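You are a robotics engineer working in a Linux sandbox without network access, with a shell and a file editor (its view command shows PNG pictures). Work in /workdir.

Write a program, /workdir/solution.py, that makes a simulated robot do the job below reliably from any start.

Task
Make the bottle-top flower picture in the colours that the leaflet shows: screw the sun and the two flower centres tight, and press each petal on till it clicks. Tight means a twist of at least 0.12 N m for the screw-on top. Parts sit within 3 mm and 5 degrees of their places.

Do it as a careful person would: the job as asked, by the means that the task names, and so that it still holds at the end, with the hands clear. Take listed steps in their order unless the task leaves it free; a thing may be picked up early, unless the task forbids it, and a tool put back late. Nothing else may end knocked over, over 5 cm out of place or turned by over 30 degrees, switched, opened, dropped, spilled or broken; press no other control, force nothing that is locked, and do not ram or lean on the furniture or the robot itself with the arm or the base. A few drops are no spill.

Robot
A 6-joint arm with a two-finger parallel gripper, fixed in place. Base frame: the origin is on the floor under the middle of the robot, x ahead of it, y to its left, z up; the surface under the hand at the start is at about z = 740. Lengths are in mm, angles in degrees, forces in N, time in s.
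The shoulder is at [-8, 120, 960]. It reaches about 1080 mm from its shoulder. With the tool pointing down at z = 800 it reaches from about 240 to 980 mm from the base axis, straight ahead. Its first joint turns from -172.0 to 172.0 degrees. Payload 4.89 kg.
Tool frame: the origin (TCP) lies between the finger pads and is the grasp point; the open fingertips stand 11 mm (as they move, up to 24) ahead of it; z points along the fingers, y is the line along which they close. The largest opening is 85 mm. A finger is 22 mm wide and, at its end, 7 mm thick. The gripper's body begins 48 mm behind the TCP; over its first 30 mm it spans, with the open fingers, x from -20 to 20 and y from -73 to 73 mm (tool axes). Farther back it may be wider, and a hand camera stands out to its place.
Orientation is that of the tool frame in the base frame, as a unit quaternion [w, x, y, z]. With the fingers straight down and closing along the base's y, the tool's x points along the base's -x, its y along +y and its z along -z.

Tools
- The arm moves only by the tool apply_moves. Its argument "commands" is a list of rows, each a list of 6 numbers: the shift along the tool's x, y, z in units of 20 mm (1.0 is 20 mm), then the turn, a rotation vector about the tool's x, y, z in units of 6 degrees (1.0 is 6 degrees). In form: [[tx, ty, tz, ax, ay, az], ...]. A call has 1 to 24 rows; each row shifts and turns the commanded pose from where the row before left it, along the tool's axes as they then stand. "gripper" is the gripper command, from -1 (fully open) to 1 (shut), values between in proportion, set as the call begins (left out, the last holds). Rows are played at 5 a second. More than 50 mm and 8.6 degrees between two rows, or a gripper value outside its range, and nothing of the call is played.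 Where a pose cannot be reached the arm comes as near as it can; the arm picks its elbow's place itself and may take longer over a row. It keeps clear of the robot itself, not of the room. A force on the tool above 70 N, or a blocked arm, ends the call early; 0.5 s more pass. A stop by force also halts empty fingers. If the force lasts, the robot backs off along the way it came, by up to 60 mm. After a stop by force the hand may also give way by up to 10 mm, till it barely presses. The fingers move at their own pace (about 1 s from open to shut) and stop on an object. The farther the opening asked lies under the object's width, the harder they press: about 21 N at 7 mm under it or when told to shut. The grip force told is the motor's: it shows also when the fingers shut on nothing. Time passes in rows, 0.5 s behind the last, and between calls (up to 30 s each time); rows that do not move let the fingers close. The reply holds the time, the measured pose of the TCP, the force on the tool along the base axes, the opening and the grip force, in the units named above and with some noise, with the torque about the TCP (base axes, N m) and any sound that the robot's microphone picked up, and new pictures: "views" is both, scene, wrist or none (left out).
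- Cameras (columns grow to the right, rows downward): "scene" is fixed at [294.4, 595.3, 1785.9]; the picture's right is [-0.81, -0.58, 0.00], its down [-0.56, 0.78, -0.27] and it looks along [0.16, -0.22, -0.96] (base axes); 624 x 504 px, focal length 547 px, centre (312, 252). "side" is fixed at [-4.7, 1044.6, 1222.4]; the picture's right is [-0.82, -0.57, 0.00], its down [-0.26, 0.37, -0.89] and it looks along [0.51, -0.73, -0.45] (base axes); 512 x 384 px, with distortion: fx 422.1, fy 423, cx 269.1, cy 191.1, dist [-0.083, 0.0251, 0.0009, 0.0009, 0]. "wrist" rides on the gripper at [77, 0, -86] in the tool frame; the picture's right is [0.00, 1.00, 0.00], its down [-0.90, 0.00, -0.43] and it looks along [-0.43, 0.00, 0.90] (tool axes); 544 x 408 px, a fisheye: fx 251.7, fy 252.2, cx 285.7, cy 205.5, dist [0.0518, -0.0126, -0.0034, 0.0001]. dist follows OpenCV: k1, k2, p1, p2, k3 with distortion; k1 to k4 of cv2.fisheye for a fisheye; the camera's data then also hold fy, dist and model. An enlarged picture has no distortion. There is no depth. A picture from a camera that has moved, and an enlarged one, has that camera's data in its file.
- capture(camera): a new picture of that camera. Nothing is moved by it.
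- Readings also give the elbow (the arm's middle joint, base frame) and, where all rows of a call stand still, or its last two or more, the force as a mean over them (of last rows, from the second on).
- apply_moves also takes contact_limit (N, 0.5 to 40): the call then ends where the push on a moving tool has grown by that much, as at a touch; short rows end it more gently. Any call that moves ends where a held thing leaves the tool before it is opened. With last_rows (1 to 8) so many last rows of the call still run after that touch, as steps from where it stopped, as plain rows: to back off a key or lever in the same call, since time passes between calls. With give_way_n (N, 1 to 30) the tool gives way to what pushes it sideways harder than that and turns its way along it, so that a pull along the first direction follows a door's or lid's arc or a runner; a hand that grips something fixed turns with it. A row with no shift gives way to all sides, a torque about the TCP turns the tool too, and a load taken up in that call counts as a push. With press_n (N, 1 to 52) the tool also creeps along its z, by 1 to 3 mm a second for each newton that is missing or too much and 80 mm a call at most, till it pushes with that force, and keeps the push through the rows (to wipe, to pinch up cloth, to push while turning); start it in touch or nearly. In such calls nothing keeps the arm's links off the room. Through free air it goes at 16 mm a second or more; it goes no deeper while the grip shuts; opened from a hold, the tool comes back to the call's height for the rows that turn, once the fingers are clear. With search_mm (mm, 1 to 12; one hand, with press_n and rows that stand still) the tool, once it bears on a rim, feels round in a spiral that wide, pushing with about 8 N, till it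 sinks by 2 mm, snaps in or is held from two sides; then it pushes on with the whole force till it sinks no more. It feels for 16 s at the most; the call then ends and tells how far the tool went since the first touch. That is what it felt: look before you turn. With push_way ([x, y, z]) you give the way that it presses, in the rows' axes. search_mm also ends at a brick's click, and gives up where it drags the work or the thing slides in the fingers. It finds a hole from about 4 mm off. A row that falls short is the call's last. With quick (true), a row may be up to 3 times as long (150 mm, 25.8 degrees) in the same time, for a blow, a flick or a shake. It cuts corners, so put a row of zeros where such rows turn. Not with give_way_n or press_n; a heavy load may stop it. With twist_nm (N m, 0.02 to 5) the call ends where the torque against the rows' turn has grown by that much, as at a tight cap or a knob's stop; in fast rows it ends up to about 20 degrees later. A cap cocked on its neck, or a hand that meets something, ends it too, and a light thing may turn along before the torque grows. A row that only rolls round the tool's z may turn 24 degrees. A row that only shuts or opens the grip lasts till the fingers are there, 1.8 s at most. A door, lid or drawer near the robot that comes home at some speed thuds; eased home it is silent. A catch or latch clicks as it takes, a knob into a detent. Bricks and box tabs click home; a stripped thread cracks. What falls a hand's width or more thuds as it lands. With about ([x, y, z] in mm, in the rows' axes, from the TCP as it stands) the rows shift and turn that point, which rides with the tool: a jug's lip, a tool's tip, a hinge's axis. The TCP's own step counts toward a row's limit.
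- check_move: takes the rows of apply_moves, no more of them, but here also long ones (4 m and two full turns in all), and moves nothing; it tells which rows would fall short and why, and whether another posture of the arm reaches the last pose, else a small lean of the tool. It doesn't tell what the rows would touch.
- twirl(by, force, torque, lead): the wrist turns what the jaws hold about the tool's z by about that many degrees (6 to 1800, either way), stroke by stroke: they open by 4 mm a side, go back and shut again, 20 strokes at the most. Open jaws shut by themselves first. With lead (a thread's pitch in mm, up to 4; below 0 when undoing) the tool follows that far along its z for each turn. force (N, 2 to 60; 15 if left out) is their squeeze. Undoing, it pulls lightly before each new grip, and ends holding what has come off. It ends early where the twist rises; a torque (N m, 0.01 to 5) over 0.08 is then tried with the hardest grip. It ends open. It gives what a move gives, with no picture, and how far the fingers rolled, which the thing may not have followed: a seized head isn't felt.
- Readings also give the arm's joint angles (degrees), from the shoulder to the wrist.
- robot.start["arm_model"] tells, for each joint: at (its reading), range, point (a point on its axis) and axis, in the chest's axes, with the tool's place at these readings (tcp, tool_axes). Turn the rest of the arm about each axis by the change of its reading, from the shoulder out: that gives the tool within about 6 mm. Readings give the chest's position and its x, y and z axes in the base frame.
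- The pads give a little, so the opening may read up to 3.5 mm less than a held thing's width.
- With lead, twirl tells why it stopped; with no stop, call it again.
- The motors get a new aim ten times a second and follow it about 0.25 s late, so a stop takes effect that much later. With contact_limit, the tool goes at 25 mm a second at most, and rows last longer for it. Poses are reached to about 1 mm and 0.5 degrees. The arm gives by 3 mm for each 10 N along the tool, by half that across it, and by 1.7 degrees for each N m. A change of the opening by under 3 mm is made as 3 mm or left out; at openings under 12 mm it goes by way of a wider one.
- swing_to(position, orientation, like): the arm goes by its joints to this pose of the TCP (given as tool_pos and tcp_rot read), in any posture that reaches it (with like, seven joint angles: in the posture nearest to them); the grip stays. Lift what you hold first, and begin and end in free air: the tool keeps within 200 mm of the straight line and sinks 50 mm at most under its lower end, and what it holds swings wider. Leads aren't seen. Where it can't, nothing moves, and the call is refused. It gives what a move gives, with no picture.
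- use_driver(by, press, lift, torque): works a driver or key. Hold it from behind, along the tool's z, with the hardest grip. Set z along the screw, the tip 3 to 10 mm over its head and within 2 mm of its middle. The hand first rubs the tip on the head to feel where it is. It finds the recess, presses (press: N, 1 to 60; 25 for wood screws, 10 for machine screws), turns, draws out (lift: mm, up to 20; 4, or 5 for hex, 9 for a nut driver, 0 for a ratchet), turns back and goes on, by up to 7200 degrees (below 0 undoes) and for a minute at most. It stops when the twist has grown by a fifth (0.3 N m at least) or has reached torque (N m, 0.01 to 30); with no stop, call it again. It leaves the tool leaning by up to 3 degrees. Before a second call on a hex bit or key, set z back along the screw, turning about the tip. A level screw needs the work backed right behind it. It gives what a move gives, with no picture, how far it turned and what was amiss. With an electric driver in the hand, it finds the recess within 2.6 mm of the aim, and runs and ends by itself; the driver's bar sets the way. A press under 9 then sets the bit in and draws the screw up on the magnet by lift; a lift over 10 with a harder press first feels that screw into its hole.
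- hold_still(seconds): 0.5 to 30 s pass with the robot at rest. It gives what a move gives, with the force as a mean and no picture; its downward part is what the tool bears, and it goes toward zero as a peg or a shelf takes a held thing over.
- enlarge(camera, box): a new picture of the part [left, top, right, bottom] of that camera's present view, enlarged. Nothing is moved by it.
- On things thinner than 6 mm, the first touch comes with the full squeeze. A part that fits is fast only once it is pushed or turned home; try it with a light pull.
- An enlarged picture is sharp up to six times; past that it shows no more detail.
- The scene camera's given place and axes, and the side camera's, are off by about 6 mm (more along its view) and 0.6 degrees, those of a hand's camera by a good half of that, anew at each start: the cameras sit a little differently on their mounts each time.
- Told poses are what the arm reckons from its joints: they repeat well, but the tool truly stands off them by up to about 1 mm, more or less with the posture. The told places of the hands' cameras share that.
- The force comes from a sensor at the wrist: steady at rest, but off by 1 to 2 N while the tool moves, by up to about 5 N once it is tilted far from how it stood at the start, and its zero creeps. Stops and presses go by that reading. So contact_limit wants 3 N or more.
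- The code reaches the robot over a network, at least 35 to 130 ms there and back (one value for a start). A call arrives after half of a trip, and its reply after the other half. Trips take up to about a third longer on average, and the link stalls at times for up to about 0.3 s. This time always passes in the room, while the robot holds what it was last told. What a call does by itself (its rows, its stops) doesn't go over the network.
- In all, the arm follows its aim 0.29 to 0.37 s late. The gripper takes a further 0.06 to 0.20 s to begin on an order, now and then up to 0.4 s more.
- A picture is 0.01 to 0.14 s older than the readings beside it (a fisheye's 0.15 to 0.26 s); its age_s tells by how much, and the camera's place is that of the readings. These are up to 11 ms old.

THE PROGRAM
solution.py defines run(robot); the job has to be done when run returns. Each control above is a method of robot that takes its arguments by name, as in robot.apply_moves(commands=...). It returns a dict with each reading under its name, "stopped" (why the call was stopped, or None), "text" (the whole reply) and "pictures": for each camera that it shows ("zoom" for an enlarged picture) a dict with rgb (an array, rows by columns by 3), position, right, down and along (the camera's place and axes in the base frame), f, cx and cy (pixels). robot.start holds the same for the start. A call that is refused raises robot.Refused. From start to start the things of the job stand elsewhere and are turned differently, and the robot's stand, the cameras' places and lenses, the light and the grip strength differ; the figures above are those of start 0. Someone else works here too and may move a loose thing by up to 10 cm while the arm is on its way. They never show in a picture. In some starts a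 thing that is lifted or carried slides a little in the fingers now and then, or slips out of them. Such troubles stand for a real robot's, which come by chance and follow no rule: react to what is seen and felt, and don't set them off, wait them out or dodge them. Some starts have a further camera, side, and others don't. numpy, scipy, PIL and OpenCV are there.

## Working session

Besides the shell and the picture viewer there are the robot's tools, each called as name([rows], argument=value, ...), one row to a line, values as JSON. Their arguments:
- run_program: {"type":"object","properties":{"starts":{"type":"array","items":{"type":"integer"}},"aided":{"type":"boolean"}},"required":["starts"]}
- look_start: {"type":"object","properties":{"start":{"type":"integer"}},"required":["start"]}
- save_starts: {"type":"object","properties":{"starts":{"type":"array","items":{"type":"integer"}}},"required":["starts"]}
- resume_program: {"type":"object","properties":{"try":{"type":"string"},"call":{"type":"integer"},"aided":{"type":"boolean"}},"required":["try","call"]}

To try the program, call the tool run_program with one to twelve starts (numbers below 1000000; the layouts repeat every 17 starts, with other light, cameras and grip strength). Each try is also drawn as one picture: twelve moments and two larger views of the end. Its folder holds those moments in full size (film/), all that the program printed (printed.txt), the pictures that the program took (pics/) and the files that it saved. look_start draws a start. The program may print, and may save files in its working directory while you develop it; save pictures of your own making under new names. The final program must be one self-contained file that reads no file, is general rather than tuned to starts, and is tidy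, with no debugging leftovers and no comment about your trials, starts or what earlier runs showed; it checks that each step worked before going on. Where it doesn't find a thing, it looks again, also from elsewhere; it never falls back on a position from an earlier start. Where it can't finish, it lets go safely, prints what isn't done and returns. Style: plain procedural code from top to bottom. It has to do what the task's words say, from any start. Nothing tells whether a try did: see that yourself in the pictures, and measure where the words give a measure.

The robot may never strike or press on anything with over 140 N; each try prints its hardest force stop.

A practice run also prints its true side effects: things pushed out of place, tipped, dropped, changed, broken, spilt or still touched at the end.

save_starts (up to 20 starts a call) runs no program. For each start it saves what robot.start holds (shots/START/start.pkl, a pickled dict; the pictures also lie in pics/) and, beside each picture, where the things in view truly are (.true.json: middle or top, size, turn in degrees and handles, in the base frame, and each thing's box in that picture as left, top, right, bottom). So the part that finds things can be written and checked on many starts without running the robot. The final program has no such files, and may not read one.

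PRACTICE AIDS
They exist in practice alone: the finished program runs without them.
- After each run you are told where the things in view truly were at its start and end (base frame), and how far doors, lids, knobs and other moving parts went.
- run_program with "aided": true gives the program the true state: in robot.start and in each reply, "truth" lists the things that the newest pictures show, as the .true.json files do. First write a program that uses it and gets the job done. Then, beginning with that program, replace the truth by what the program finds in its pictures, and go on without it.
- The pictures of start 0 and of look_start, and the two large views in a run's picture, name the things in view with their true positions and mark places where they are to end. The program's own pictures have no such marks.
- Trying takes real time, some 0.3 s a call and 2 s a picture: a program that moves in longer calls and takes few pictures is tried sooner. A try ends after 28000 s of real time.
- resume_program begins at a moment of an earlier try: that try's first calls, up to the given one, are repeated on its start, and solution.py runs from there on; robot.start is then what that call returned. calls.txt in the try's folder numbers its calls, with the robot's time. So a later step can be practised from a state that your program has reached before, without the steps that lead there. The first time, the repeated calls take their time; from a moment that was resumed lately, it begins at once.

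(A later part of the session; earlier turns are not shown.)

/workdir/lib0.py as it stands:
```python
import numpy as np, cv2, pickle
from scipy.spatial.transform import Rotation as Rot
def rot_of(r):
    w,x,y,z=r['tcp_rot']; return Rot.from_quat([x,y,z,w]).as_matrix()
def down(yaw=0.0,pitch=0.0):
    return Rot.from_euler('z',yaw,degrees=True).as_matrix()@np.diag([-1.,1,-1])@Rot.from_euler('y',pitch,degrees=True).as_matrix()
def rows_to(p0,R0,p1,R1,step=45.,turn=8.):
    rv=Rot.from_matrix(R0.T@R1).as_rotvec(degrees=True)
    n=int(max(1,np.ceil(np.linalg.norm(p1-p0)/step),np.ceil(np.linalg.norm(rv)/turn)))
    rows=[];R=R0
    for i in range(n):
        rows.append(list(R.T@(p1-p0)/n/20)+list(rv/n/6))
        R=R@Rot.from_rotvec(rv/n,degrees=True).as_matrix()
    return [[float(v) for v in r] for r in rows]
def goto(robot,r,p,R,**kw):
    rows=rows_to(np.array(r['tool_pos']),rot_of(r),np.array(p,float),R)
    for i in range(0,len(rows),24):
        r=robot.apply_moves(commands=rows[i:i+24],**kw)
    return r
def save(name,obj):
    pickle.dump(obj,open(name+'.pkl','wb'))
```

```bash
cd /workdir; ls -R runs/002_start0; cat runs/002_start0/calls.txt; cut -c1-300 runs/002_start0/printed.txt | head -60
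```

```text
runs/002_start0:
calls.txt
film
film.png
pics
printed.txt
solution.py

runs/002_start0/film:
00_0s.png
01_0s.png
02_2s.png
03_2s.png
04_2s.png
05_2s.png
06_10s.png
07_10s.png
08_10s.png
09_10s.png
10_10s.png
11_10s.png

runs/002_start0/pics:
000_scene.json
000_scene.png
000_side.json
000_side.png
000_wrist.json
000_wrist.png
001_zoom.json
001_zoom.png
002_zoom.json
002_zoom.png
003_scene.json
003_scene.png
003_wrist.json
003_wrist.png
004_wrist.json
004_wrist.png
005_zoom.json
005_zoom.png
006_wrist.json
006_wrist.png
007_zoom.json
007_zoom.png
008_wrist.json
008_wrist.png
1 0.1 s enlarge
2 0.2 s enlarge
3 2.3 s apply_moves
4 3.6 s apply_moves
5 3.7 s enlarge
6 5.0 s apply_moves
7 5.1 s enlarge
8 10.0 s apply_moves
[{'name': 'screw-on top', 'centre': [426.0, 464.0, 747.0], 'size': [30.0, 30.0, 15.0], 'yaw': -129.0, 'tilt': 0, 'foot_top_z': [740.0, 755.0]}, {'name': 'screw-on top', 'centre': [679.0, 110.0, 747.0], 'size': [30.0, 30.0, 15.0], 'yaw': -82.0, 'tilt': 0, 'foot_top_z': [740.0, 755.0]}, {'name': 'scre
1.94 times; it has an f, cx and cy of its own
{'position': array([ 294.4,  595.3, 1785.9]), 'right': array([-0.814 , -0.5808,  0.    ]), 'down': array([-0.5585,  0.7828, -0.2745]), 'along': array([ 0.1594, -0.2235, -0.9616]), 'f': 1059.9, 'cx': 604.8, 'cy': 488.5, 'age_s': 0.091} (504, 624, 3)
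time_s: 2.3
tool_pos: [560.2, 349.8, 1000.2]
tcp_rot: [0.0, -0.001, 1.0, 0.001]
force: [0.3, 0.0, 0.4]
torque: [0.0, 0.05, 0.0]
grip_width: 85.1
grasp_force: 0.0
joint angles: [22.2, 16.9, 0.0, 91.6, 108.5, 89.9, 22.2]
elbow: [172.0, 53.0, 1367.0]
joints allow a turn about the tool's z of: [150.0, -190.0]
chest position: [-0.0, -0.0, 960.0]
chest axes: [[1.0, 0.0, 0.0], [0.0, 1.0, 0.0], [0.0, 0.0, 1.0]]
[{'name': 'screw-on top', 'centre': [426.0, 464.0, 747.0], 'size': [30.0, 30.0, 15.0], 'yaw': -129.0, 'tilt': 0, 'foot_top_z': [740.0, 755.0]}, {'name': 'screw-on top', 'centre': [679.0, 110.0, 747.0], 'size': [30.0, 30.0, 15.0], 'yaw': -82.0, 'tilt': 0, 'foot_top_z': [740.0, 755.0]}, {'name': 'scre
time_s: 3.6
tool_pos: [649.5, 349.4, 950.2]
tcp_rot: [0.172, -0.001, 0.985, -0.002]
force: [-0.2, 0.7, -0.1]
torque: [-0.09, -0.06, -0.04]
grip_width: 85.1
grasp_force: 0.1
joint angles: [22.1, 23.8, 0.0, 97.3, 139.5, 97.6, 20.7]
elbow: [216.1, 71.1, 1349.1]
joints allow a turn about the tool's z of: [150.0, -190.0]
chest position: [0.1, -0.0, 960.0]
chest axes: [[1.0, 0.0, -0.0001], [0.0, 1.0, 0.0], [0.0001, 0.0, 1.0]]
[{'name': 'screw-on top', 'centre': [426.0, 464.0, 747.0], 'size': [30.0, 30.0, 15.0], 'yaw': -129.0, 'tilt': 0, 'foot_top_z': [740.0, 755.0]}, {'name': 'screw-on top', 'centre': [679.0, 110.0, 747.0], 'size': [30.0, 30.0, 15.0], 'yaw': -82.0, 'tilt': 0, 'foot_top_z': [740.0, 755.0]}, {'name': 'scre
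1.03 times; it has an f, cx and cy of its own
{'position': array([ 548.7,  350. , 1005.4]), 'right': array([-0.002 ,  1.    , -0.0059]), 'down': array([0.7024, 0.0056, 0.7117]), 'along': array([ 0.7118, -0.0027, -0.7024]), 'f': 258.5, 'cx': 296.9, 'cy': 185.5, 'age_s': 0.221} (544, 544, 3)
time_s: 5.0
tool_pos: [599.8, 350.9, 900.2]
tcp_rot: [0.003, 0.003, 1.0, 0.003]
force: [0.2, 0.3, 0.4]
torque: [-0.03, 0.03, 0.02]
grip_width: 85.1
grasp_force: 0.1
joint angles: [20.9, 26.5, 0.0, 93.9, 120.9, 89.8, 21.2]
elbow: [234.9, 73.9, 1339.9]
joints allow a turn about the tool's z of: [150.0, -190.0]
chest position: [-0.0, -0.0, 960.0]
chest axes: [[1.0, 0.0, 0.0], [0.0, 1.0, 0.0], [0.0, 0.0, 1.0]]
1.74 times; it has an f, cx and cy of its own
time_s: 10.0
tool_pos: [601.8, 348.6, 899.8]
tcp_rot: [0.001, 0.975, 0.221, -0.001]
force: [0.0, 0.7, 0.4]
torque: [-0.1, 0.03, 0.01]
grip_width: 85.1
grasp_force: 0.0
joint angles: [20.8, 26.9, 0.0, 93.3, 120.1, 90.1, 175.3]
elbow: [237.0, 75.0, 1339.0]
out of reach, approached as far as the arm can: row 21 (row 21: joint 6 at its end (1 is at the shoulder); short by 1.0 mm and 8.0 degrees)
joints allow a turn about the tool's z of: [0.0, -350.0]
chest position: [-0.0, -0.0, 960.0]
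chest axes: [[1.0, 0.0, 0.0], [0.0, 1.0, 0.0], [0.0, 0.0, 1.0]]
```

View /workdir/runs/002_start0/film.png

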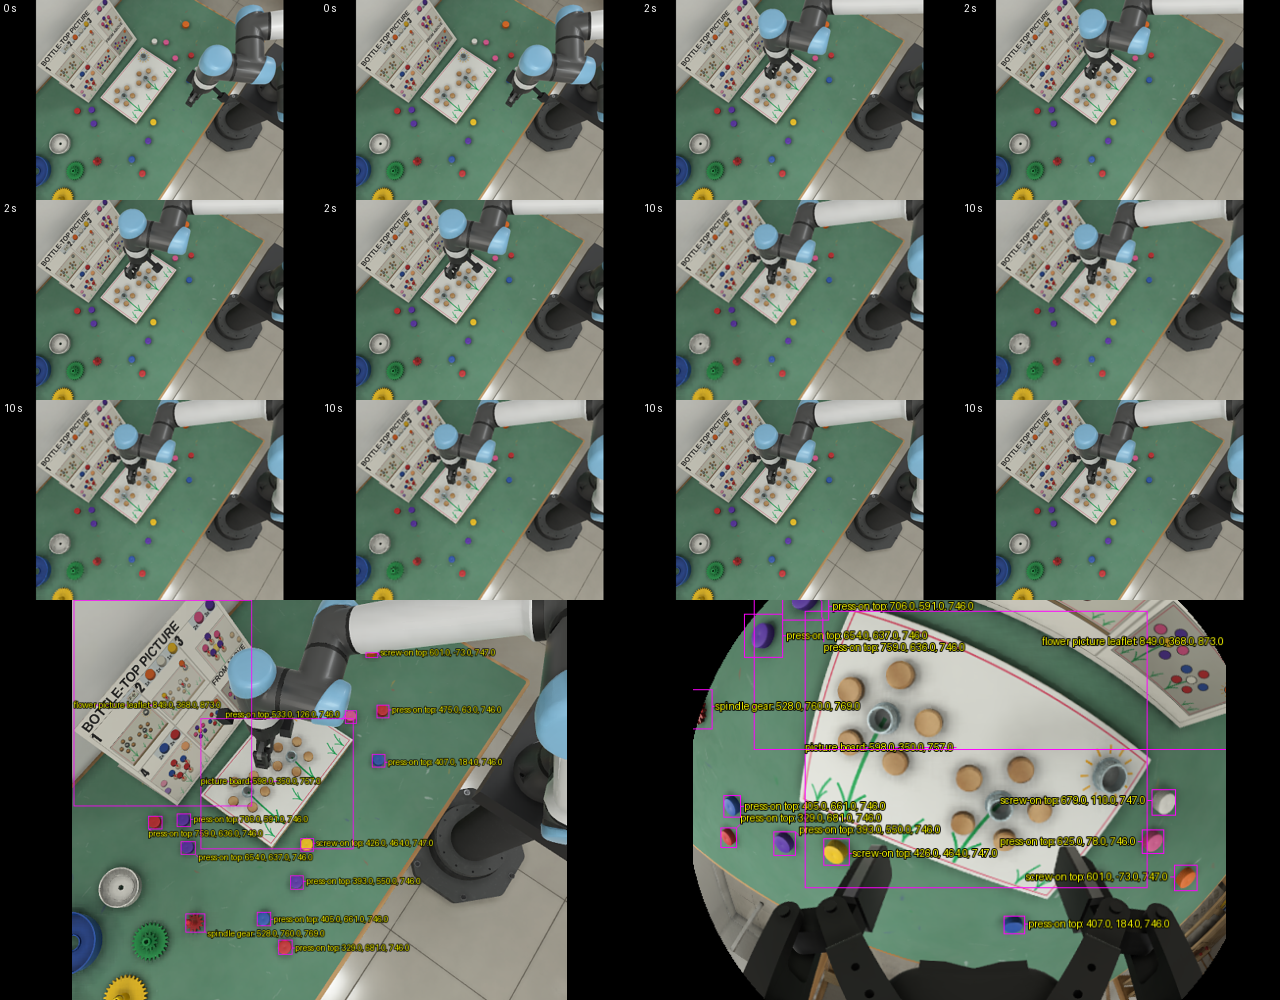

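```bash
cd /workdir; python3 -c "
import cv2,numpy as np
d='runs/002_start0/pics/'
ims=[cv2.imread(d+n+'.png') for n in ('001_zoom','002_zoom','005_zoom','007_zoom','004_wrist','006_wrist')]
def pad(i):
    o=np.zeros((544,624,3),np.uint8); o[:i.shape[0],:i.shape[1]]=i; return o
ims=[pad(i) for i in ims]
cv2.imwrite('my/t.png',np.vstack([np.hstack(ims[:3]),np.hstack(ims[3:])]))
"
```

```text
(no output)
```

View /workdir/my/t.png

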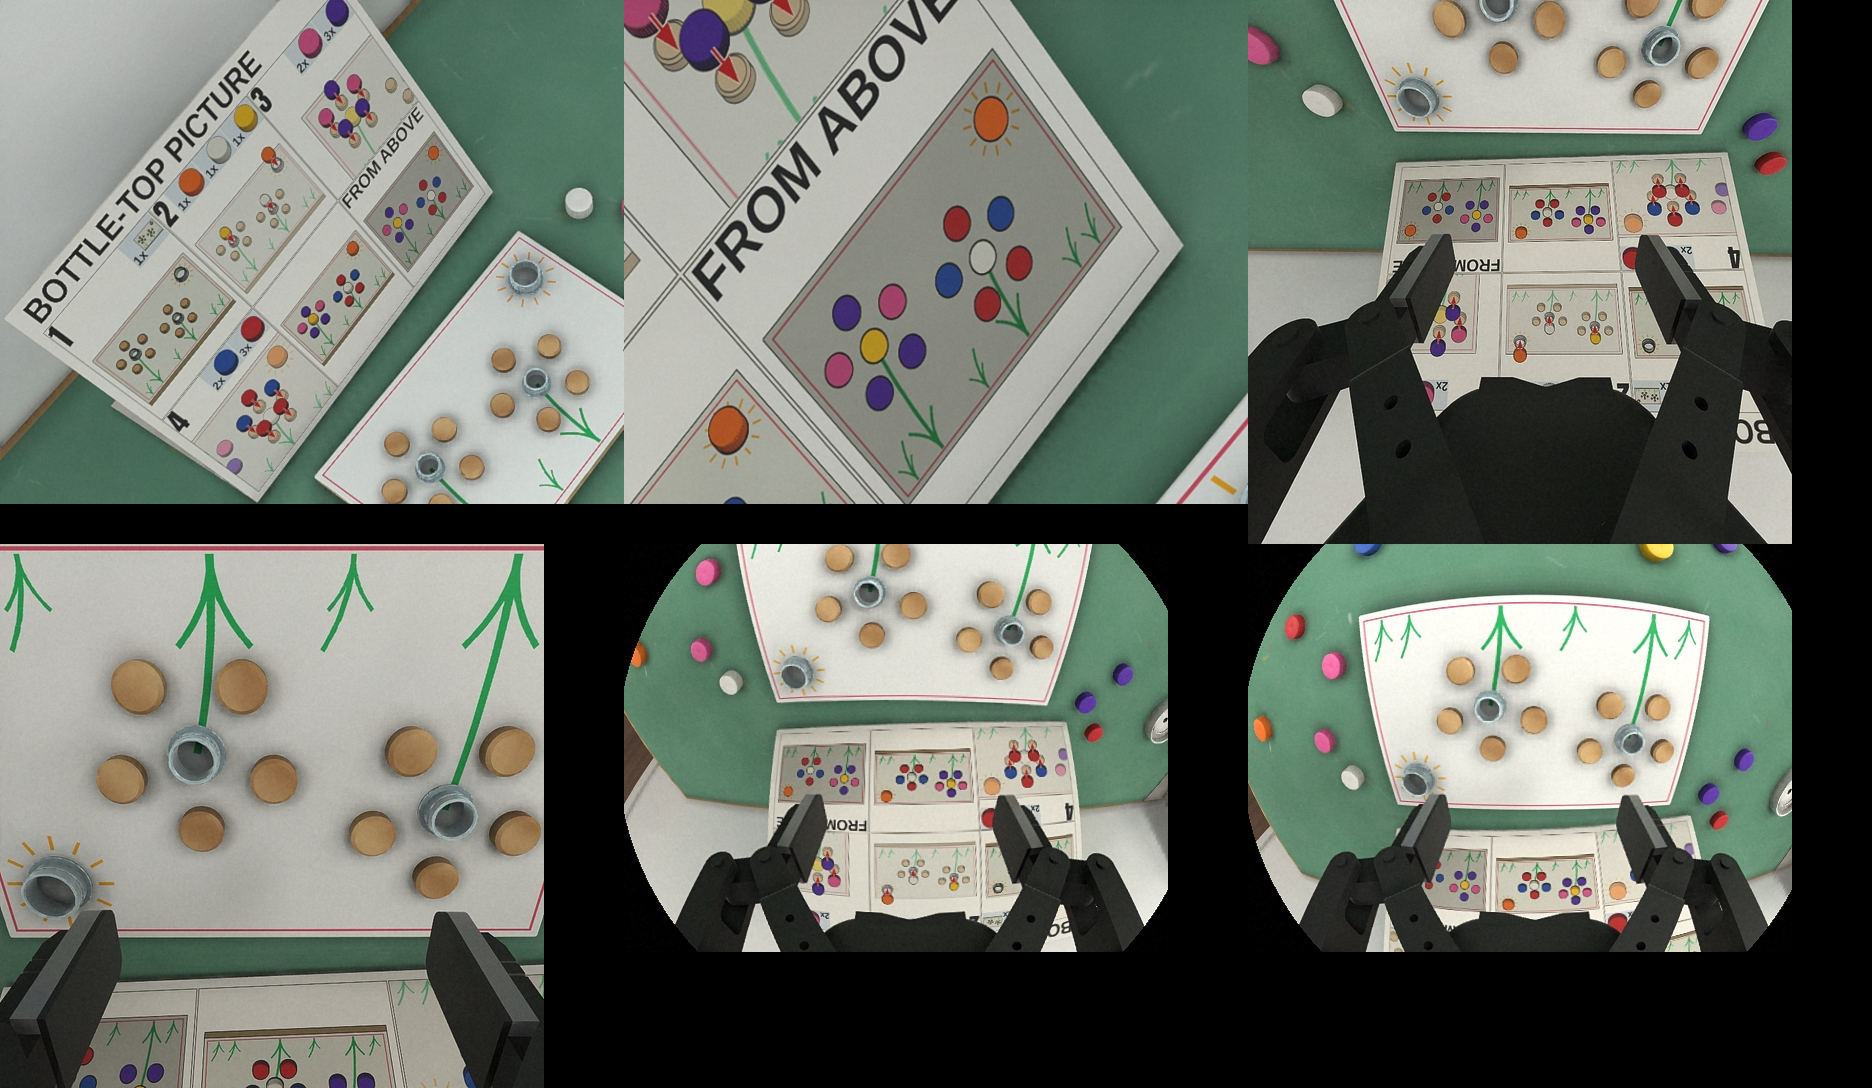

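```bash
cd /workdir; cat lib0.py > solution.py; cat >> solution.py <<'EOF'
def brief(r): return {k:r.get(k) for k in ('time_s','tool_pos','tcp_rot','force','grip_width','stopped')}
def run(robot):
    r=robot.start
    data=[]
    Z=[[0]*6]
    for p,yaw,pitch in [([600,350,900],0,0),([600,300,850],0,0),([640,420,850],0,0),([600,350,880],90,0),([600,350,880],-90,0),([560,350,880],-175,0),([600,350,830],-45,0),([620,350,830],0,-25),([560,300,830],0,20),([660,440,810],0,-30),([700,240,810],0,-30)]:
        r=goto(robot,r,p,down(yaw,pitch)); print(p,yaw,pitch,brief(r))
        r=robot.apply_moves(commands=Z); print('   ',brief(r))
        r=robot.apply_moves(commands=Z,views='wrist'); print('   ',brief(r))
        z=robot.enlarge(camera='wrist',box=[150,50,420,320]); print(list(z.keys()))
        z2=robot.enlarge(camera='wrist',box=[225,110,345,230])
        data.append((r,z,z2))
    save('cal0',data)
    r=goto(robot,r,[600,350,900],down(0,0))
    for g in (-1,-0.5,0,0.2,0.5,1):
        r=robot.apply_moves(commands=Z,gripper=g,views='wrist'); print(g,brief(r))
EOF
```

```text
(no output)
```

run_program(starts=[0])

```text
start 0: the program ran to its end; ended at 58 s after 62 calls; force stops 0; side effects: none; picture: runs/003_start0/film.png
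truly, at the start (base frame, mm): screw-on top middle [426.0, 464.0, 747.0], turned -129.0 degrees; screw-on top middle [679.0, 110.0, 747.0], turned -82.0 degrees; screw-on top middle [601.0, -73.0, 747.0], turned -69.0 degrees; press-on top middle [706.0, 591.0, 746.0], turned -96.0 degrees; press-on top middle [533.0, 126.0, 746.0], turned 108.0 degrees; press-on top middle [654.0, 637.0, 746.0], turned -175.0 degrees; press-on top middle [393.0, 550.0, 746.0], turned -69.0 degrees; press-on top middle [625.0, 78.0, 746.0], turned -167.0 degrees; press-on top middle [759.0, 636.0, 746.0], turned 19.0 degrees; press-on top middle [407.0, 184.0, 746.0], turned 14.0 degrees; press-on top middle [475.0, 63.0, 746.0], turned -1.0 degrees; press-on top middle [329.0, 681.0, 746.0], turned -138.0 degrees; press-on top middle [405.0, 661.0, 746.0], turned 83.0 degrees; picture board middle [598.0, 350.0, 757.0], turned -90.0 degrees
truly, at the end (base frame, mm): screw-on top middle [426.0, 464.0, 747.0], turned -129.0 degrees; screw-on top middle [679.0, 110.0, 747.0], turned -82.0 degrees; screw-on top middle [601.0, -73.0, 747.0], turned -69.0 degrees; press-on top middle [706.0, 591.0, 746.0], turned -96.0 degrees; press-on top middle [533.0, 126.0, 746.0], turned 108.0 degrees; press-on top middle [654.0, 637.0, 746.0], turned -175.0 degrees; press-on top middle [393.0, 550.0, 746.0], turned -69.0 degrees; press-on top middle [625.0, 78.0, 746.0], turned -167.0 degrees; press-on top middle [759.0, 636.0, 746.0], turned 19.0 degrees; press-on top middle [407.0, 184.0, 746.0], turned 14.0 degrees; press-on top middle [475.0, 63.0, 746.0], turned -1.0 degrees; press-on top middle [329.0, 681.0, 746.0], turned -138.0 degrees; press-on top middle [405.0, 661.0, 746.0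], turned 83.0 degrees; picture board middle [598.0, 350.0, 757.0], turned -90.0 degrees; flower picture leaflet middle [849.0, 368.0, 873.0], turned -87.0 degrees; spindle gear middle [528.0, 760.0, 769.0], turned -90.0 degrees
s': [560.5, 299.8, 830.1], 'tcp_rot': [-0.171, -0.001, 0.985, -0.001], 'force': [0.2, 0.0, -1.2], 'grip_width': 85.1, 'stopped': None}
    {'time_s': 41.2, 'tool_pos': [560.5, 299.8, 830.1], 'tcp_rot': [-0.171, -0.001, 0.985, -0.001], 'force': [0.5, -0.1, -0.7], 'grip_width': 85.1, 'stopped': None}
['stopped', 'text', '1.61 times; it has an f, cx and cy of its own', 'pictures']
[660, 440, 810] 0 -30 {'time_s': 43.6, 'tool_pos': [660.3, 440.0, 809.6], 'tcp_rot': [0.255, -0.002, 0.967, 0.001], 'force': [-0.4, 0.4, 0.7], 'grip_width': 85.1, 'stopped': None}
    {'time_s': 44.5, 'tool_pos': [660.3, 439.5, 809.3], 'tcp_rot': [0.255, -0.002, 0.967, 0.001], 'force': [-0.1, 0.5, 0.5], 'grip_width': 85.1, 'stopped': None}
    {'time_s': 45.4, 'tool_pos': [660.3, 439.6, 809.4], 'tcp_rot': [0.255, -0.002, 0.967, 0.001], 'force': [-0.6, 0.7, 0.7], 'grip_width': 85.1, 'stopped': None}
['stopped', 'text', '1.61 times; it has an f, cx and cy of its own', 'pictures']
[700, 240, 810] 0 -30 {'time_s': 47.3, 'tool_pos': [699.5, 240.1, 810.6], 'tcp_rot': [0.26, 0.0, 0.966, -0.001], 'force': [-0.4, 0.9, 0.6], 'grip_width': 85.1, 'stopped': None}
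    {'time_s': 48.2, 'tool_pos': [699.3, 240.6, 810.3], 'tcp_rot': [0.259, 0.001, 0.966, -0.003], 'force': [-0.3, 1.3, 0.5], 'grip_width': 85.1, 'stopped': None}
    {'time_s': 49.1, 'tool_pos': [699.3, 240.5, 810.3], 'tcp_rot': [0.259, 0.001, 0.966, -0.003], 'force': [-0.7, 1.2, 0.7], 'grip_width': 85.1, 'stopped': None}
['stopped', 'text', '1.61 times; it has an f, cx and cy of its own', 'pictures']
-1 {'time_s': 51.8, 'tool_pos': [599.1, 349.3, 900.4], 'tcp_rot': [0.002, 0.001, 1.0, 0.002], 'force': [0.0, -0.1, 0.3], 'grip_width': 85.1, 'stopped': None}
-0.5 {'time_s': 53.1, 'tool_pos': [599.1, 349.3, 900.4], 'tcp_rot': [0.002, 0.001, 1.0, 0.002], 'force': [0.1, 0.0, 0.0], 'grip_width': 64.4, 'stopped': None}
0 {'time_s': 54.4, 'tool_pos': [599.1, 349.3, 900.4], 'tcp_rot': [0.002, 0.001, 1.0, 0.002], 'force': [-0.1, 0.1, -0.2], 'grip_width': 42.2, 'stopped': None}
0.2 {'time_s': 55.5, 'tool_pos': [599.1, 349.3, 900.4], 'tcp_rot': [0.002, 0.001, 1.0, 0.002], 'force': [-0.4, -0.4, -0.1], 'grip_width': 34.3, 'stopped': None}
0.5 {'time_s': 56.6, 'tool_pos': [599.1, 349.3, 900.4], 'tcp_rot': [0.002, 0.001, 1.0, 0.002], 'force': [0.1, -0.4, 0.1], 'grip_width': 21.1, 'stopped': None}
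1 {'time_s': 57.9, 'tool_pos': [599.1, 349.3, 900.4], 'tcp_rot': [0.002, 0.001, 1.0, 0.002], 'force': [0.4, -0.3, -0.1], 'grip_width': 0.0, 'stopped': None}
```

```bash
cd /workdir; grep -v "^\[" runs/003_start0/printed.txt >/dev/null; grep -v "^\['stopped" runs/003_start0/printed.txt | cut -c1-200; ls runs/003_start0; python3 -c "
import cv2,numpy as np,glob
fs=sorted(glob.glob('runs/003_start0/pics/*.png'))[3:]
print(fs)
def pad(i):
    o=np.zeros((544,544,3),np.uint8); o[:i.shape[0],:i.shape[1]]=i; return o
ims=[pad(cv2.imread(f)) for f in fs]
sel=[ims[i] for i in (19,20,22,23,28,29,31,32)]
cv2.imwrite('my/t.png',np.vstack([np.hstack(sel[:4]),np.hstack(sel[4:])]))
"
```

```text
[600, 350, 900] 0 0 {'time_s': 2.3, 'tool_pos': [600.5, 349.6, 899.5], 'tcp_rot': [-0.001, -0.001, 1.0, 0.001], 'force': [-0.2, 0.4, 0.3], 'grip_width': 85.1, 'stopped': None}
    {'time_s': 3.2, 'tool_pos': [600.2, 349.8, 899.7], 'tcp_rot': [0.001, -0.001, 1.0, 0.001], 'force': [-0.3, 0.0, 0.0], 'grip_width': 85.1, 'stopped': None}
    {'time_s': 4.1, 'tool_pos': [600.2, 349.7, 899.7], 'tcp_rot': [0.0, -0.001, 1.0, 0.001], 'force': [-0.3, 0.1, 0.3], 'grip_width': 85.1, 'stopped': None}
[600, 300, 850] 0 0 {'time_s': 5.4, 'tool_pos': [600.0, 299.7, 850.5], 'tcp_rot': [0.001, -0.001, 1.0, 0.002], 'force': [-0.2, 0.3, 0.4], 'grip_width': 85.1, 'stopped': None}
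    {'time_s': 6.3, 'tool_pos': [599.8, 299.8, 850.5], 'tcp_rot': [0.001, -0.001, 1.0, 0.001], 'force': [-0.2, 0.5, 0.3], 'grip_width': 85.1, 'stopped': None}
    {'time_s': 7.2, 'tool_pos': [599.8, 299.8, 850.5], 'tcp_rot': [0.001, -0.001, 1.0, 0.001], 'force': [-0.6, 0.7, 0.4], 'grip_width': 85.1, 'stopped': None}
[640, 420, 850] 0 0 {'time_s': 8.8, 'tool_pos': [640.3, 420.0, 849.6], 'tcp_rot': [-0.001, 0.001, 1.0, -0.003], 'force': [-0.3, -0.4, -0.2], 'grip_width': 85.1, 'stopped': None}
    {'time_s': 9.7, 'tool_pos': [640.3, 420.1, 849.4], 'tcp_rot': [0.0, 0.001, 1.0, -0.002], 'force': [-0.2, -0.3, -0.2], 'grip_width': 85.1, 'stopped': None}
    {'time_s': 10.6, 'tool_pos': [640.3, 420.1, 849.5], 'tcp_rot': [0.0, 0.001, 1.0, -0.002], 'force': [-0.1, -0.1, -0.4], 'grip_width': 85.1, 'stopped': None}
[600, 350, 880] 90 0 {'time_s': 13.9, 'tool_pos': [600.0, 350.1, 879.3], 'tcp_rot': [0.001, -0.705, 0.709, -0.001], 'force': [0.5, 0.5, -0.3], 'grip_width': 85.1, 'stopped': None}
    {'time_s': 14.8, 'tool_pos': [599.9, 350.3, 879.3], 'tcp_rot': [0.001, -0.704, 0.71, -0.001], 'force': [0.2, 0.3, -0.2], 'grip_width': 85.1, 'stopped': None}
    {'time_s': 15.7, 'tool_pos': [599.9, 350.3, 879.3], 'tcp_rot': [0.001, -0.704, 0.71, -0.001], 'force': [0.0, 0.7, -0.2], 'grip_width': 85.1, 'stopped': None}
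[600, 350, 880] -90 0 {'time_s': 21.2, 'tool_pos': [599.7, 350.1, 879.2], 'tcp_rot': [-0.004, 0.704, 0.71, 0.0], 'force': [0.4, 0.7, 0.3], 'grip_width': 85.1, 'stopped': None}
    {'time_s': 22.3, 'tool_pos': [599.7, 350.1, 879.2], 'tcp_rot': [-0.004, 0.703, 0.711, 0.0], 'force': [0.4, 0.1, -0.2], 'grip_width': 85.1, 'stopped': None}
    {'time_s': 23.2, 'tool_pos': [599.7, 350.1, 879.2], 'tcp_rot': [-0.004, 0.703, 0.711, 0.0], 'force': [0.2, 0.5, 0.3], 'grip_width': 85.1, 'stopped': None}
[560, 350, 880] -175 0 {'time_s': 25.9, 'tool_pos': [571.0, 348.7, 880.8], 'tcp_rot': [0.002, 0.973, 0.23, 0.001], 'force': [0.3, 0.5, -0.1], 'grip_width': 85.1, 'stopped': None}
    {'time_s': 26.8, 'tool_pos': [571.0, 348.8, 880.8], 'tcp_rot': [0.002, 0.973, 0.231, 0.001], 'force': [0.4, 0.3, 0.0], 'grip_width': 85.1, 'stopped': None}
    {'time_s': 27.7, 'tool_pos': [571.0, 348.8, 880.8], 'tcp_rot': [0.002, 0.973, 0.231, 0.001], 'force': [0.2, 0.4, 0.4], 'grip_width': 85.1, 'stopped': None}
[600, 350, 830] -45 0 {'time_s': 31.4, 'tool_pos': [599.5, 350.4, 829.6], 'tcp_rot': [-0.001, 0.384, 0.924, 0.001], 'force': [-0.4, 0.4, 0.5], 'grip_width': 85.1, 'stopped': None}
    {'time_s': 32.3, 'tool_pos': [599.5, 350.4, 829.9], 'tcp_rot': [-0.001, 0.384, 0.923, 0.002], 'force': [0.0, 0.4, 0.5], 'grip_width': 85.1, 'stopped': None}
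    {'time_s': 33.2, 'tool_pos': [599.5, 350.4, 829.8], 'tcp_rot': [-0.001, 0.384, 0.923, 0.002], 'force': [0.0, 0.4, 0.5], 'grip_width': 85.1, 'stopped': None}
[620, 350, 830] 0 -25 {'time_s': 35.5, 'tool_pos': [619.6, 350.1, 830.2], 'tcp_rot': [0.215, 0.001, 0.977, -0.001], 'force': [-0.2, 0.8, 0.9], 'grip_width': 85.1, 'stopped': None}
    {'time_s': 36.4, 'tool_pos': [619.5, 350.1, 830.2], 'tcp_rot': [0.215, 0.002, 0.977, -0.001], 'force': [-0.6, 0.9, 0.4], 'grip_width': 85.1, 'stopped': None}
    {'time_s': 37.3, 'tool_pos': [619.5, 350.1, 830.2], 'tcp_rot': [0.215, 0.002, 0.977, -0.001], 'force': [-0.7, 1.1, 0.8], 'grip_width': 85.1, 'stopped': None}
[560, 300, 830] 0 20 {'time_s': 39.4, 'tool_pos': [560.2, 299.6, 830.2], 'tcp_rot': [-0.171, -0.001, 0.985, -0.001], 'force': [0.1, -0.3, -0.9], 'grip_width': 85.1, 'stopped': None}
    {'time_s': 40.3, 'tool_pos': [560.5, 299.8, 830.1], 'tcp_rot': [-0.171, -0.001, 0.985, -0.001], 'force': [0.2, 0.0, -1.2], 'grip_width': 85.1, 'stopped': None}
    {'time_s': 41.2, 'tool_pos': [560.5, 299.8, 830.1], 'tcp_rot': [-0.171, -0.001, 0.985, -0.001], 'force': [0.5, -0.1, -0.7], 'grip_width': 85.1, 'stopped': None}
[660, 440, 810] 0 -30 {'time_s': 43.6, 'tool_pos': [660.3, 440.0, 809.6], 'tcp_rot': [0.255, -0.002, 0.967, 0.001], 'force': [-0.4, 0.4, 0.7], 'grip_width': 85.1, 'stopped': None}
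    {'time_s': 44.5, 'tool_pos': [660.3, 439.5, 809.3], 'tcp_rot': [0.255, -0.002, 0.967, 0.001], 'force': [-0.1, 0.5, 0.5], 'grip_width': 85.1, 'stopped': None}
    {'time_s': 45.4, 'tool_pos': [660.3, 439.6, 809.4], 'tcp_rot': [0.255, -0.002, 0.967, 0.001], 'force': [-0.6, 0.7, 0.7], 'grip_width': 85.1, 'stopped': None}
[700, 240, 810] 0 -30 {'time_s': 47.3, 'tool_pos': [699.5, 240.1, 810.6], 'tcp_rot': [0.26, 0.0, 0.966, -0.001], 'force': [-0.4, 0.9, 0.6], 'grip_width': 85.1, 'stopped': None}
    {'time_s': 48.2, 'tool_pos': [699.3, 240.6, 810.3], 'tcp_rot': [0.259, 0.001, 0.966, -0.003], 'force': [-0.3, 1.3, 0.5], 'grip_width': 85.1, 'stopped': None}
    {'time_s': 49.1, 'tool_pos': [699.3, 240.5, 810.3], 'tcp_rot': [0.259, 0.001, 0.966, -0.003], 'force': [-0.7, 1.2, 0.7], 'grip_width': 85.1, 'stopped': None}
-1 {'time_s': 51.8, 'tool_pos': [599.1, 349.3, 900.4], 'tcp_rot': [0.002, 0.001, 1.0, 0.002], 'force': [0.0, -0.1, 0.3], 'grip_width': 85.1, 'stopped': None}
-0.5 {'time_s': 53.1, 'tool_pos': [599.1, 349.3, 900.4], 'tcp_rot': [0.002, 0.001, 1.0, 0.002], 'force': [0.1, 0.0, 0.0], 'grip_width': 64.4, 'stopped': None}
0 {'time_s': 54.4, 'tool_pos': [599.1, 349.3, 900.4], 'tcp_rot': [0.002, 0.001, 1.0, 0.002], 'force': [-0.1, 0.1, -0.2], 'grip_width': 42.2, 'stopped': None}
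0.2 {'time_s': 55.5, 'tool_pos': [599.1, 349.3, 900.4], 'tcp_rot': [0.002, 0.001, 1.0, 0.002], 'force': [-0.4, -0.4, -0.1], 'grip_width': 34.3, 'stopped': None}
0.5 {'time_s': 56.6, 'tool_pos': [599.1, 349.3, 900.4], 'tcp_rot': [0.002, 0.001, 1.0, 0.002], 'force': [0.1, -0.4, 0.1], 'grip_width': 21.1, 'stopped': None}
1 {'time_s': 57.9, 'tool_pos': [599.1, 349.3, 900.4], 'tcp_rot': [0.002, 0.001, 1.0, 0.002], 'force': [0.4, -0.3, -0.1], 'grip_width': 0.0, 'stopped': None}
cal0.pkl
calls.txt
film
film.png
pics
printed.txt
solution.py
['runs/003_start0/pics/003_wrist.png', 'runs/003_start0/pics/004_zoom.png', 'runs/003_start0/pics/005_zoom.png', 'runs/003_start0/pics/009_wrist.png', 'runs/003_start0/pics/010_zoom.png', 'runs/003_start0/pics/011_zoom.png', 'runs/003_start0/pics/014_wrist.png', 'runs/003_start0/pics/016_zoom.png', 'runs/003_start0/pics/017_zoom.png', 'runs/003_start0/pics/020_wrist.png', 'runs/003_start0/pics/022_zoom.png', 'runs/003_start0/pics/023_zoom.png', 'runs/003_start0/pics/027_wrist.png', 'runs/003_start0/pics/028_zoom.png', 'runs/003_start0/pics/029_zoom.png', 'runs/003_start0/pics/033_wrist.png', 'runs/003_start0/pics/034_zoom.png', 'runs/003_start0/pics/035_zoom.png', 'runs/003_start0/pics/039_wrist.png', 'runs/003_start0/pics/040_zoom.png', 'runs/003_start0/pics/041_zoom.png', 'runs/003_start0/pics/044_wrist.png', 'runs/003_start0/pics/046_zoom.png', 'runs/003_start0/pics/047_zoom.png', 'runs/003_start0/pics/050_wrist.png', 'runs/003_start0/pics/051_zoom.png', 'runs/003_start0/pics/052_zoom.png', 'runs/003_start0/pics/056_wrist.png', 'runs/003_start0/pics/057_zoom.png', 'runs/003_start0/pics/058_zoom.png', 'runs/003_start0/pics/061_wrist.png', 'runs/003_start0/pics/063_zoom.png', 'runs/003_start0/pics/064_zoom.png', 'runs/003_start0/pics/066_wrist.png',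 'runs/003_start0/pics/067_wrist.png', 'runs/003_start0/pics/068_wrist.png', 'runs/003_start0/pics/070_wrist.png', 'runs/003_start0/pics/071_wrist.png', 'runs/003_start0/pics/072_wrist.png']
```

View /workdir/my/t.png

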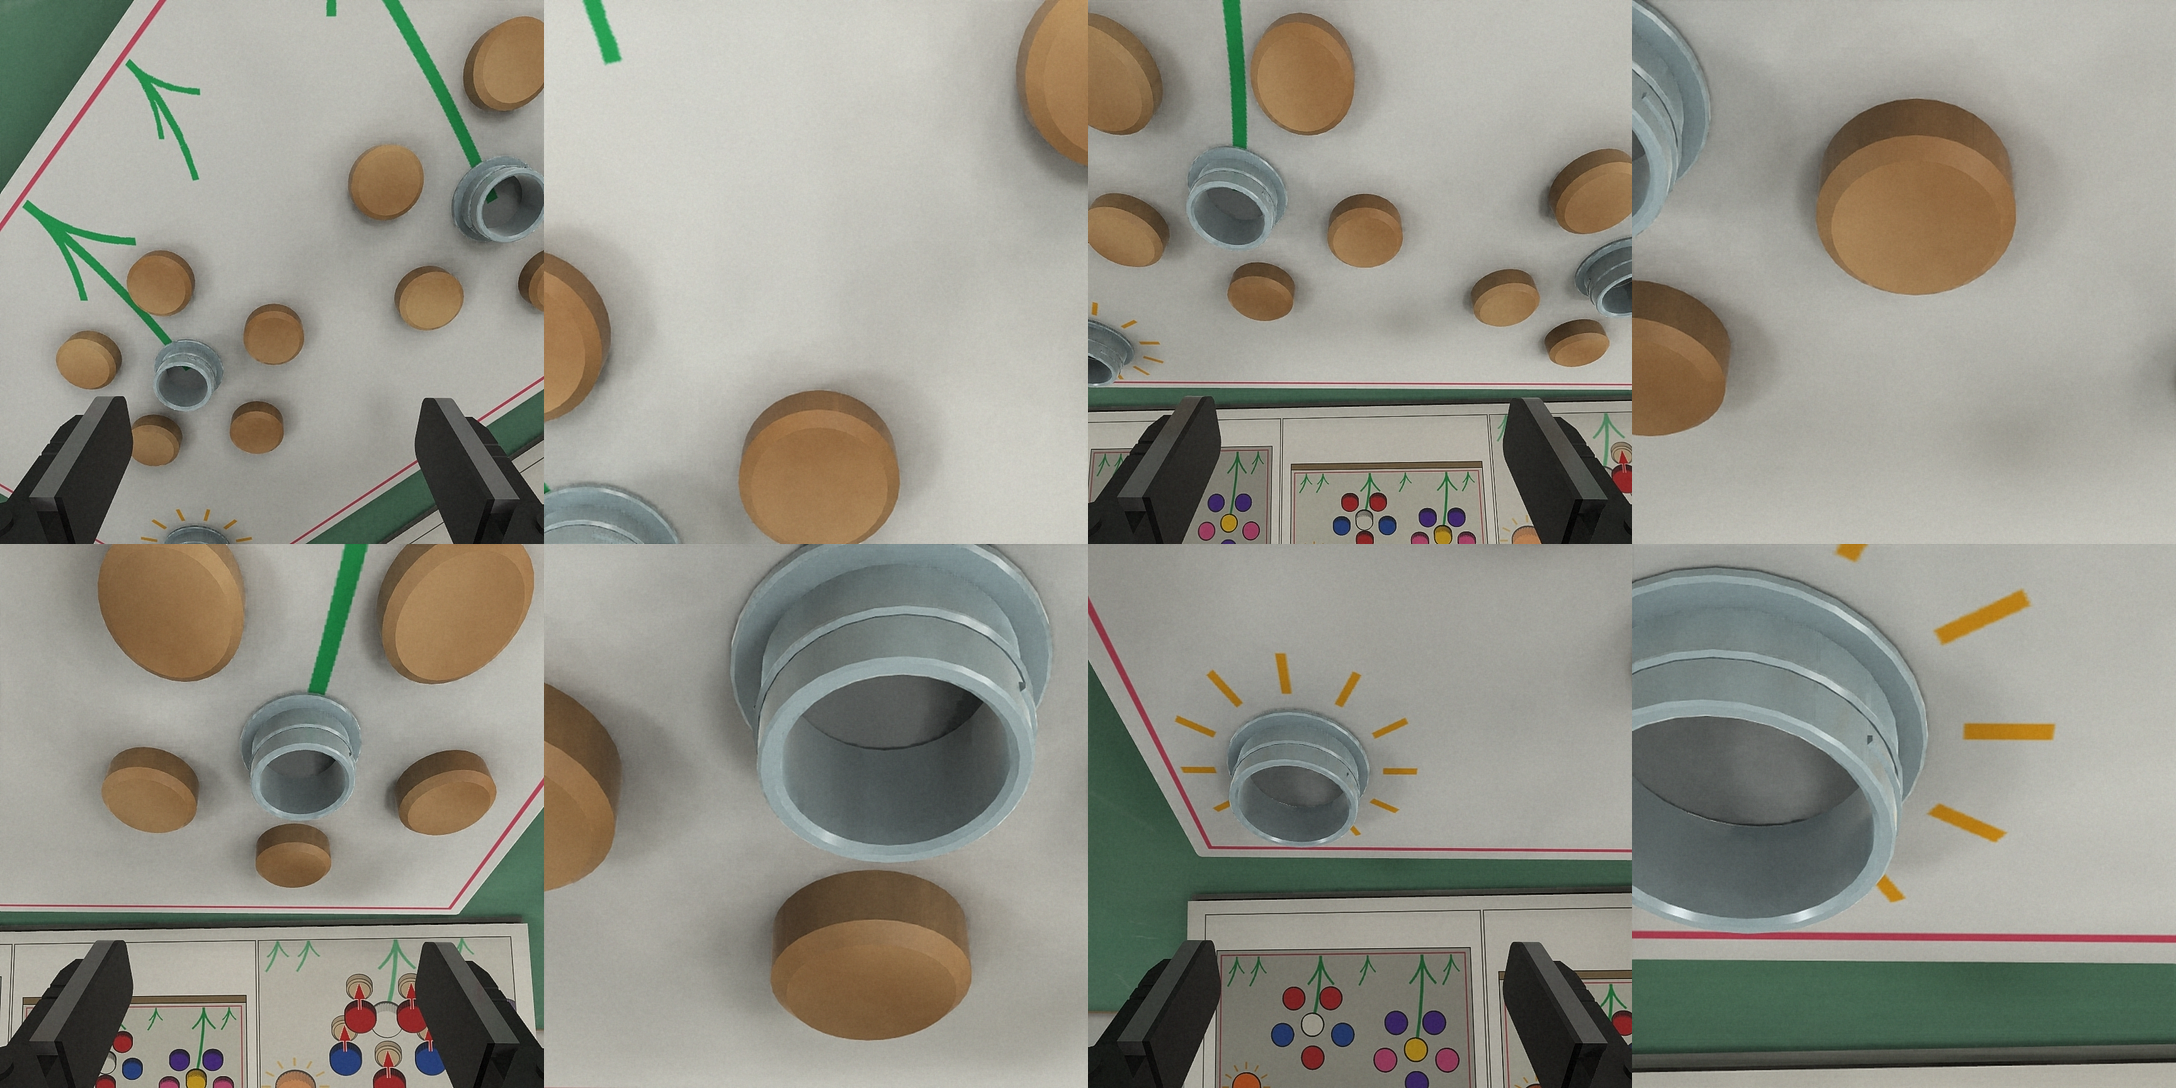

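```bash
cd /workdir; cat > geo.py <<'EOF'
import numpy as np, cv2, pickle
from scipy.spatial.transform import Rotation as Rot
from scipy.optimize import least_squares
def axes(pic): return np.array([pic['right'],pic['down'],pic['along']],float).T
def project(pic,P):
    q=(np.asarray(P,float)-pic['position'])@axes(pic)
    x,y,z=q[...,0],q[...,1],q[...,2]
    d=pic.get('dist')
    if pic.get('model')=='fisheye':
        r=np.hypot(x,y)+1e-9; t=np.arctan2(r,z)
        s=t*(1+d[0]*t**2+d[1]*t**4+d[2]*t**6+d[3]*t**8)/r
        a,b=x*s,y*s
    else:
        z=np.maximum(z,1e-6); a,b=x/z,y/z
        if d is not None:
            r2=a*a+b*b; k=1+d[0]*r2+d[1]*r2**2+d[4]*r2**3
            a,b=a*k+2*d[2]*a*b+d[3]*(r2+2*a*a),b*k+d[2]*(r2+2*b*b)+2*d[3]*a*b
    return np.stack([pic['f']*a+pic['cx']-.5,pic.get('fy',pic['f'])*b+pic['cy']-.5],-1)
def camrays(pic,uv):
    uv=np.asarray(uv,float)
    a=(uv[...,0]+.5-pic['cx'])/pic['f']; b=(uv[...,1]+.5-pic['cy'])/pic.get('fy',pic['f'])
    d=pic.get('dist')
    if pic.get('model')=='fisheye':
        r=np.hypot(a,b)+1e-9; t=r.copy()
        for _ in range(8): t=r/(1+d[0]*t**2+d[1]*t**4+d[2]*t**6+d[3]*t**8)
        return np.stack([a/r*np.sin(t),b/r*np.sin(t),np.cos(t)],-1)
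    v=np.stack([a,b,np.ones_like(a)],-1)
    return v/np.linalg.norm(v,axis=-1,keepdims=True)
def rays(pic,uv): return camrays(pic,uv)@axes(pic).T
def on_plane(pic,uv,z):
    d=rays(pic,uv); return pic['position']+d*((z-pic['position'][2])/d[...,2])[...,None]
def rectify(pic,x0,x1,y0,y1,z,res):
    X,Y=np.meshgrid(np.arange(x1,x0,-res),np.arange(y1,y0,-res),indexing='ij')
    uv=project(pic,np.stack([X,Y,np.full_like(X,z,dtype=float)],-1)).astype(np.float32)
    return cv2.remap(pic['rgb'],uv[...,0],uv[...,1],cv2.INTER_LINEAR)
def show(ims,cols,name='my/t.png'):
    h=max(i.shape[0] for i in ims); w=max(i.shape[1] for i in ims)
    rows=(len(ims)+cols-1)//cols
    o=np.zeros((rows*h,cols*w,3),np.uint8)
    for k,i in enumerate(ims):
        if i.ndim==2: i=np.dstack([i]*3)
        o[k//cols*h:k//cols*h+i.shape[0],k%cols*w:k%cols*w+i.shape[1]]=i
    cv2.imwrite(name,o[...,::-1])
EOF
cat > ba0.py <<'EOF'
from geo import *
from skimage_free import *
EOF
cat > ba0.py <<'EOF'
from geo import *
data=pickle.load(open('runs/003_start0/cal0.pkl','rb'))
def woodness(rgb):
    f=cv2.GaussianBlur(rgb.astype(np.float32),(0,0),0.8)
    return (f[...,0]-f[...,2])/(f.sum(-1)+1), f
obs=[];cent=[]
for k,(r,z,z2) in enumerate(data):
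    pic=z['pictures']['zoom']
    w,f=woodness(pic['rgb'])
    m=((w>0.12)&(f[...,1]>0.55*f[...,0])&(f[...,1]<0.9*f[...,0])).astype(np.uint8)
    m=cv2.morphologyEx(m,cv2.MORPH_OPEN,np.ones((5,5),np.uint8))
    cs,_=cv2.findContours(m,cv2.RETR_EXTERNAL,cv2.CHAIN_APPROX_NONE)
    for c in cs:
        c=c[:,0].astype(float)
        if len(c)<60 or c.min()<2 or c.max()>541: continue
        P=on_plane(pic,c,760); ce=P.mean(0); rad=np.linalg.norm(P-ce,axis=1)
        if not(11<rad.mean()<17) or rad.min()<9.5 or not (500<ce[0]<700 and 190<ce[1]<510): continue
        n=c-c.mean(0); c=c+0.5*n/np.linalg.norm(n,axis=1,keepdims=True)
        for j,e in enumerate(cent):
            if np.linalg.norm(e-ce[:2])<15: break
        else: cent.append(ce[:2]); j=len(cent)-1
        obs.append((k,j,pic,camrays(pic,c[::4])))
print(len(cent),len(obs))
def res(x,split=False):
    dt,dr=x[:3],Rot.from_rotvec(x[3:6],degrees=True).as_matrix()
    R,r2,z0,z1,z2=x[6:11]; C=x[11:].reshape(-1,2); out=[]
    for k,j,pic,v in obs:
        A=axes(pic); o=pic['position']+A@dt; d=v@(A@dr).T
        zs=np.r_[np.linspace(z0,z1,8),np.linspace(z1,z2,4)[1:]]; rs=np.r_[[R]*8,np.linspace(R,r2,4)[1:]]
        P=o[:2]+d[:,None,:2]*((zs-o[2])[None]/d[:,2:3])[...,None]
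        out.append((np.linalg.norm(P-C[j],axis=2)-rs).min(1))
    return out if split else np.concatenate(out)
x0=np.r_[np.zeros(6),13,11,752,759,762,np.ravel(cent)]
s=least_squares(res,x0,loss='soft_l1',f_scale=0.2)
np.set_printoptions(precision=2,suppress=True)
print(s.x[:11]); C=s.x[11:].reshape(-1,2); print(C-[598,350]); print(np.sqrt(np.mean(s.fun**2)))
for k in range(len(data)):
    e=[o for o,ob in zip(res(s.x,True),obs) if ob[0]==k]
    print(k,len(e),np.sqrt(np.mean(np.concatenate(e)**2)) if e else None)
for g in (C[:,1]>370,C[:,1]<=370):
    c=C[g].mean(0); print(c-[598,350],np.linalg.norm(C[g]-c,axis=1),np.degrees(np.arctan2(*(C[g]-c).T[::-1])))
pickle.dump(s.x,open('my/ba0.pkl','wb'))
EOF
python3 ba0.py
```

```text
10 67
[ -0.46  -1.5    0.73   0.34   0.08  -0.27  11.93  12.33 760.49 760.49
 768.04]
[[ 62.32  96.45]
 [ 33.16 136.5 ]
 [ 33.19  56.44]
 [ 30.27 -38.7 ]
 [  1.17   1.26]
 [  1.28 -78.64]
 [-13.83 121.07]
 [-13.72  71.56]
 [-45.8  -13.99]
 [-45.7  -63.46]]
0.2378464088365647
0 10 0.24983507412337574
1 6 0.15981138621383303
2 7 0.17358096288887426
3 10 0.25455411221861624
4 8 0.21264031939117434
5 8 0.2205631469622745
6 7 0.3121102083601703
7 4 0.21364479412730963
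8 4 0.1699653181778077
9 3 0.34328484269214
10 0 None
[20.22 96.4 ] [42.09 42.14 42.01 42.05 42.06] [   0.06   72.12  -72.03  144.09 -143.79]
[-11.76 -38.71] [42.03 42.   42.   42.07 42.01] [   0.01   72.08  -71.92  144.02 -143.89]
```

```bash
cd /workdir; sed -i 's/x0=np.r_\[np.zeros(6),13,11,752,759,762/x0=np.r_[np.zeros(6),12.5,10.5,758,765,768/' ba0.py; python3 ba0.py | head -1; cat > t1.py <<'EOF'
from geo import *
data=pickle.load(open('runs/003_start0/cal0.pkl','rb'))
x=pickle.load(open('my/ba0.pkl','rb'))
def corr(pic):
    A=axes(pic); B=A@Rot.from_rotvec(x[3:6],degrees=True).as_matrix()
    return dict(pic,position=pic['position']+A@x[:3],right=B[:,0],down=B[:,1],along=B[:,2])
pics=[corr(d[1]['pictures']['zoom']) for d in data]
# board top height: best agreement of the printed marks between views
for z in range(752,765):
    ims=[rectify(pics[k],490,590,250,500,z,0.5).astype(np.float32) for k in (0,3,4,5,8)]
    g=[np.clip((i[...,1]-i[...,0])/(i.sum(-1)+1)-0.05,0,1) for i in ims]
    print(z,[round(float((g[0]*h).sum()),1) for h in g[1:]])
EOF
python3 t1.py
```

```text
10 67
752 [119.2, 114.9, 179.9, 110.1]
753 [138.2, 134.9, 197.0, 124.9]
754 [159.8, 158.8, 215.4, 141.5]
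755 [183.5, 188.0, 236.6, 159.2]
756 [210.9, 223.7, 261.3, 177.1]
757 [239.9, 265.2, 289.0, 194.6]
758 [266.8, 310.7, 317.4, 210.0]
759 [287.6, 352.3, 342.9, 219.9]
760 [289.1, 375.9, 359.5, 220.7]
761 [271.7, 365.0, 358.9, 212.0]
762 [238.1, 325.0, 339.0, 196.0]
763 [203.1, 275.9, 308.2, 176.2]
764 [167.1, 227.1, 274.3, 154.9]
```

```bash
cd /workdir; python3 ba0.py | head -3; cat > t1.py <<'EOF'
from geo import *
data=pickle.load(open('runs/003_start0/cal0.pkl','rb'))
x=pickle.load(open('my/ba0.pkl','rb'))
def corr(pic):
    A=axes(pic); B=A@Rot.from_rotvec(x[3:6],degrees=True).as_matrix()
    return dict(pic,position=pic['position']+A@x[:3],right=B[:,0],down=B[:,1],along=B[:,2])
def circ(im,pic,c,r,z,col):
    a=np.linspace(0,2*np.pi,90)
    uv=project(pic,np.c_[c[0]+r*np.cos(a),c[1]+r*np.sin(a),np.full(90,z)])
    for u in uv: cv2.circle(im,tuple(np.round(u).astype(int)),1,col,-1)
out=[]
C=x[11:].reshape(-1,2)
for k in (7,9,10):
    pic=corr(data[k][2]['pictures']['zoom']); im=pic['rgb'].copy()
    for c in C:
        circ(im,pic,c,12.5,760,(255,0,0)); circ(im,pic,c,12.5,767,(0,255,0)); circ(im,pic,c,10.5,769,(0,0,255))
    c=(618.22,446.4); circ(im,pic,c,16,760,(255,0,0)); circ(im,pic,c,12.5,776,(0,0,255))
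    c=(598+70,350-130); circ(im,pic,c,20,760,(255,0,0)); circ(im,pic,c,16.5,776,(0,0,255))
    out.append(im)
pic=corr(data[0][1]['pictures']['zoom']); out.append(rectify(pic,480,720,170,530,760,0.66))
show(out,2)
EOF
python3 t1.py
```

```text
10 67
[ -0.45  -1.84   1.08   0.31   0.07  -0.26  12.21  10.78 760.59 767.67
 769.3 ]
```

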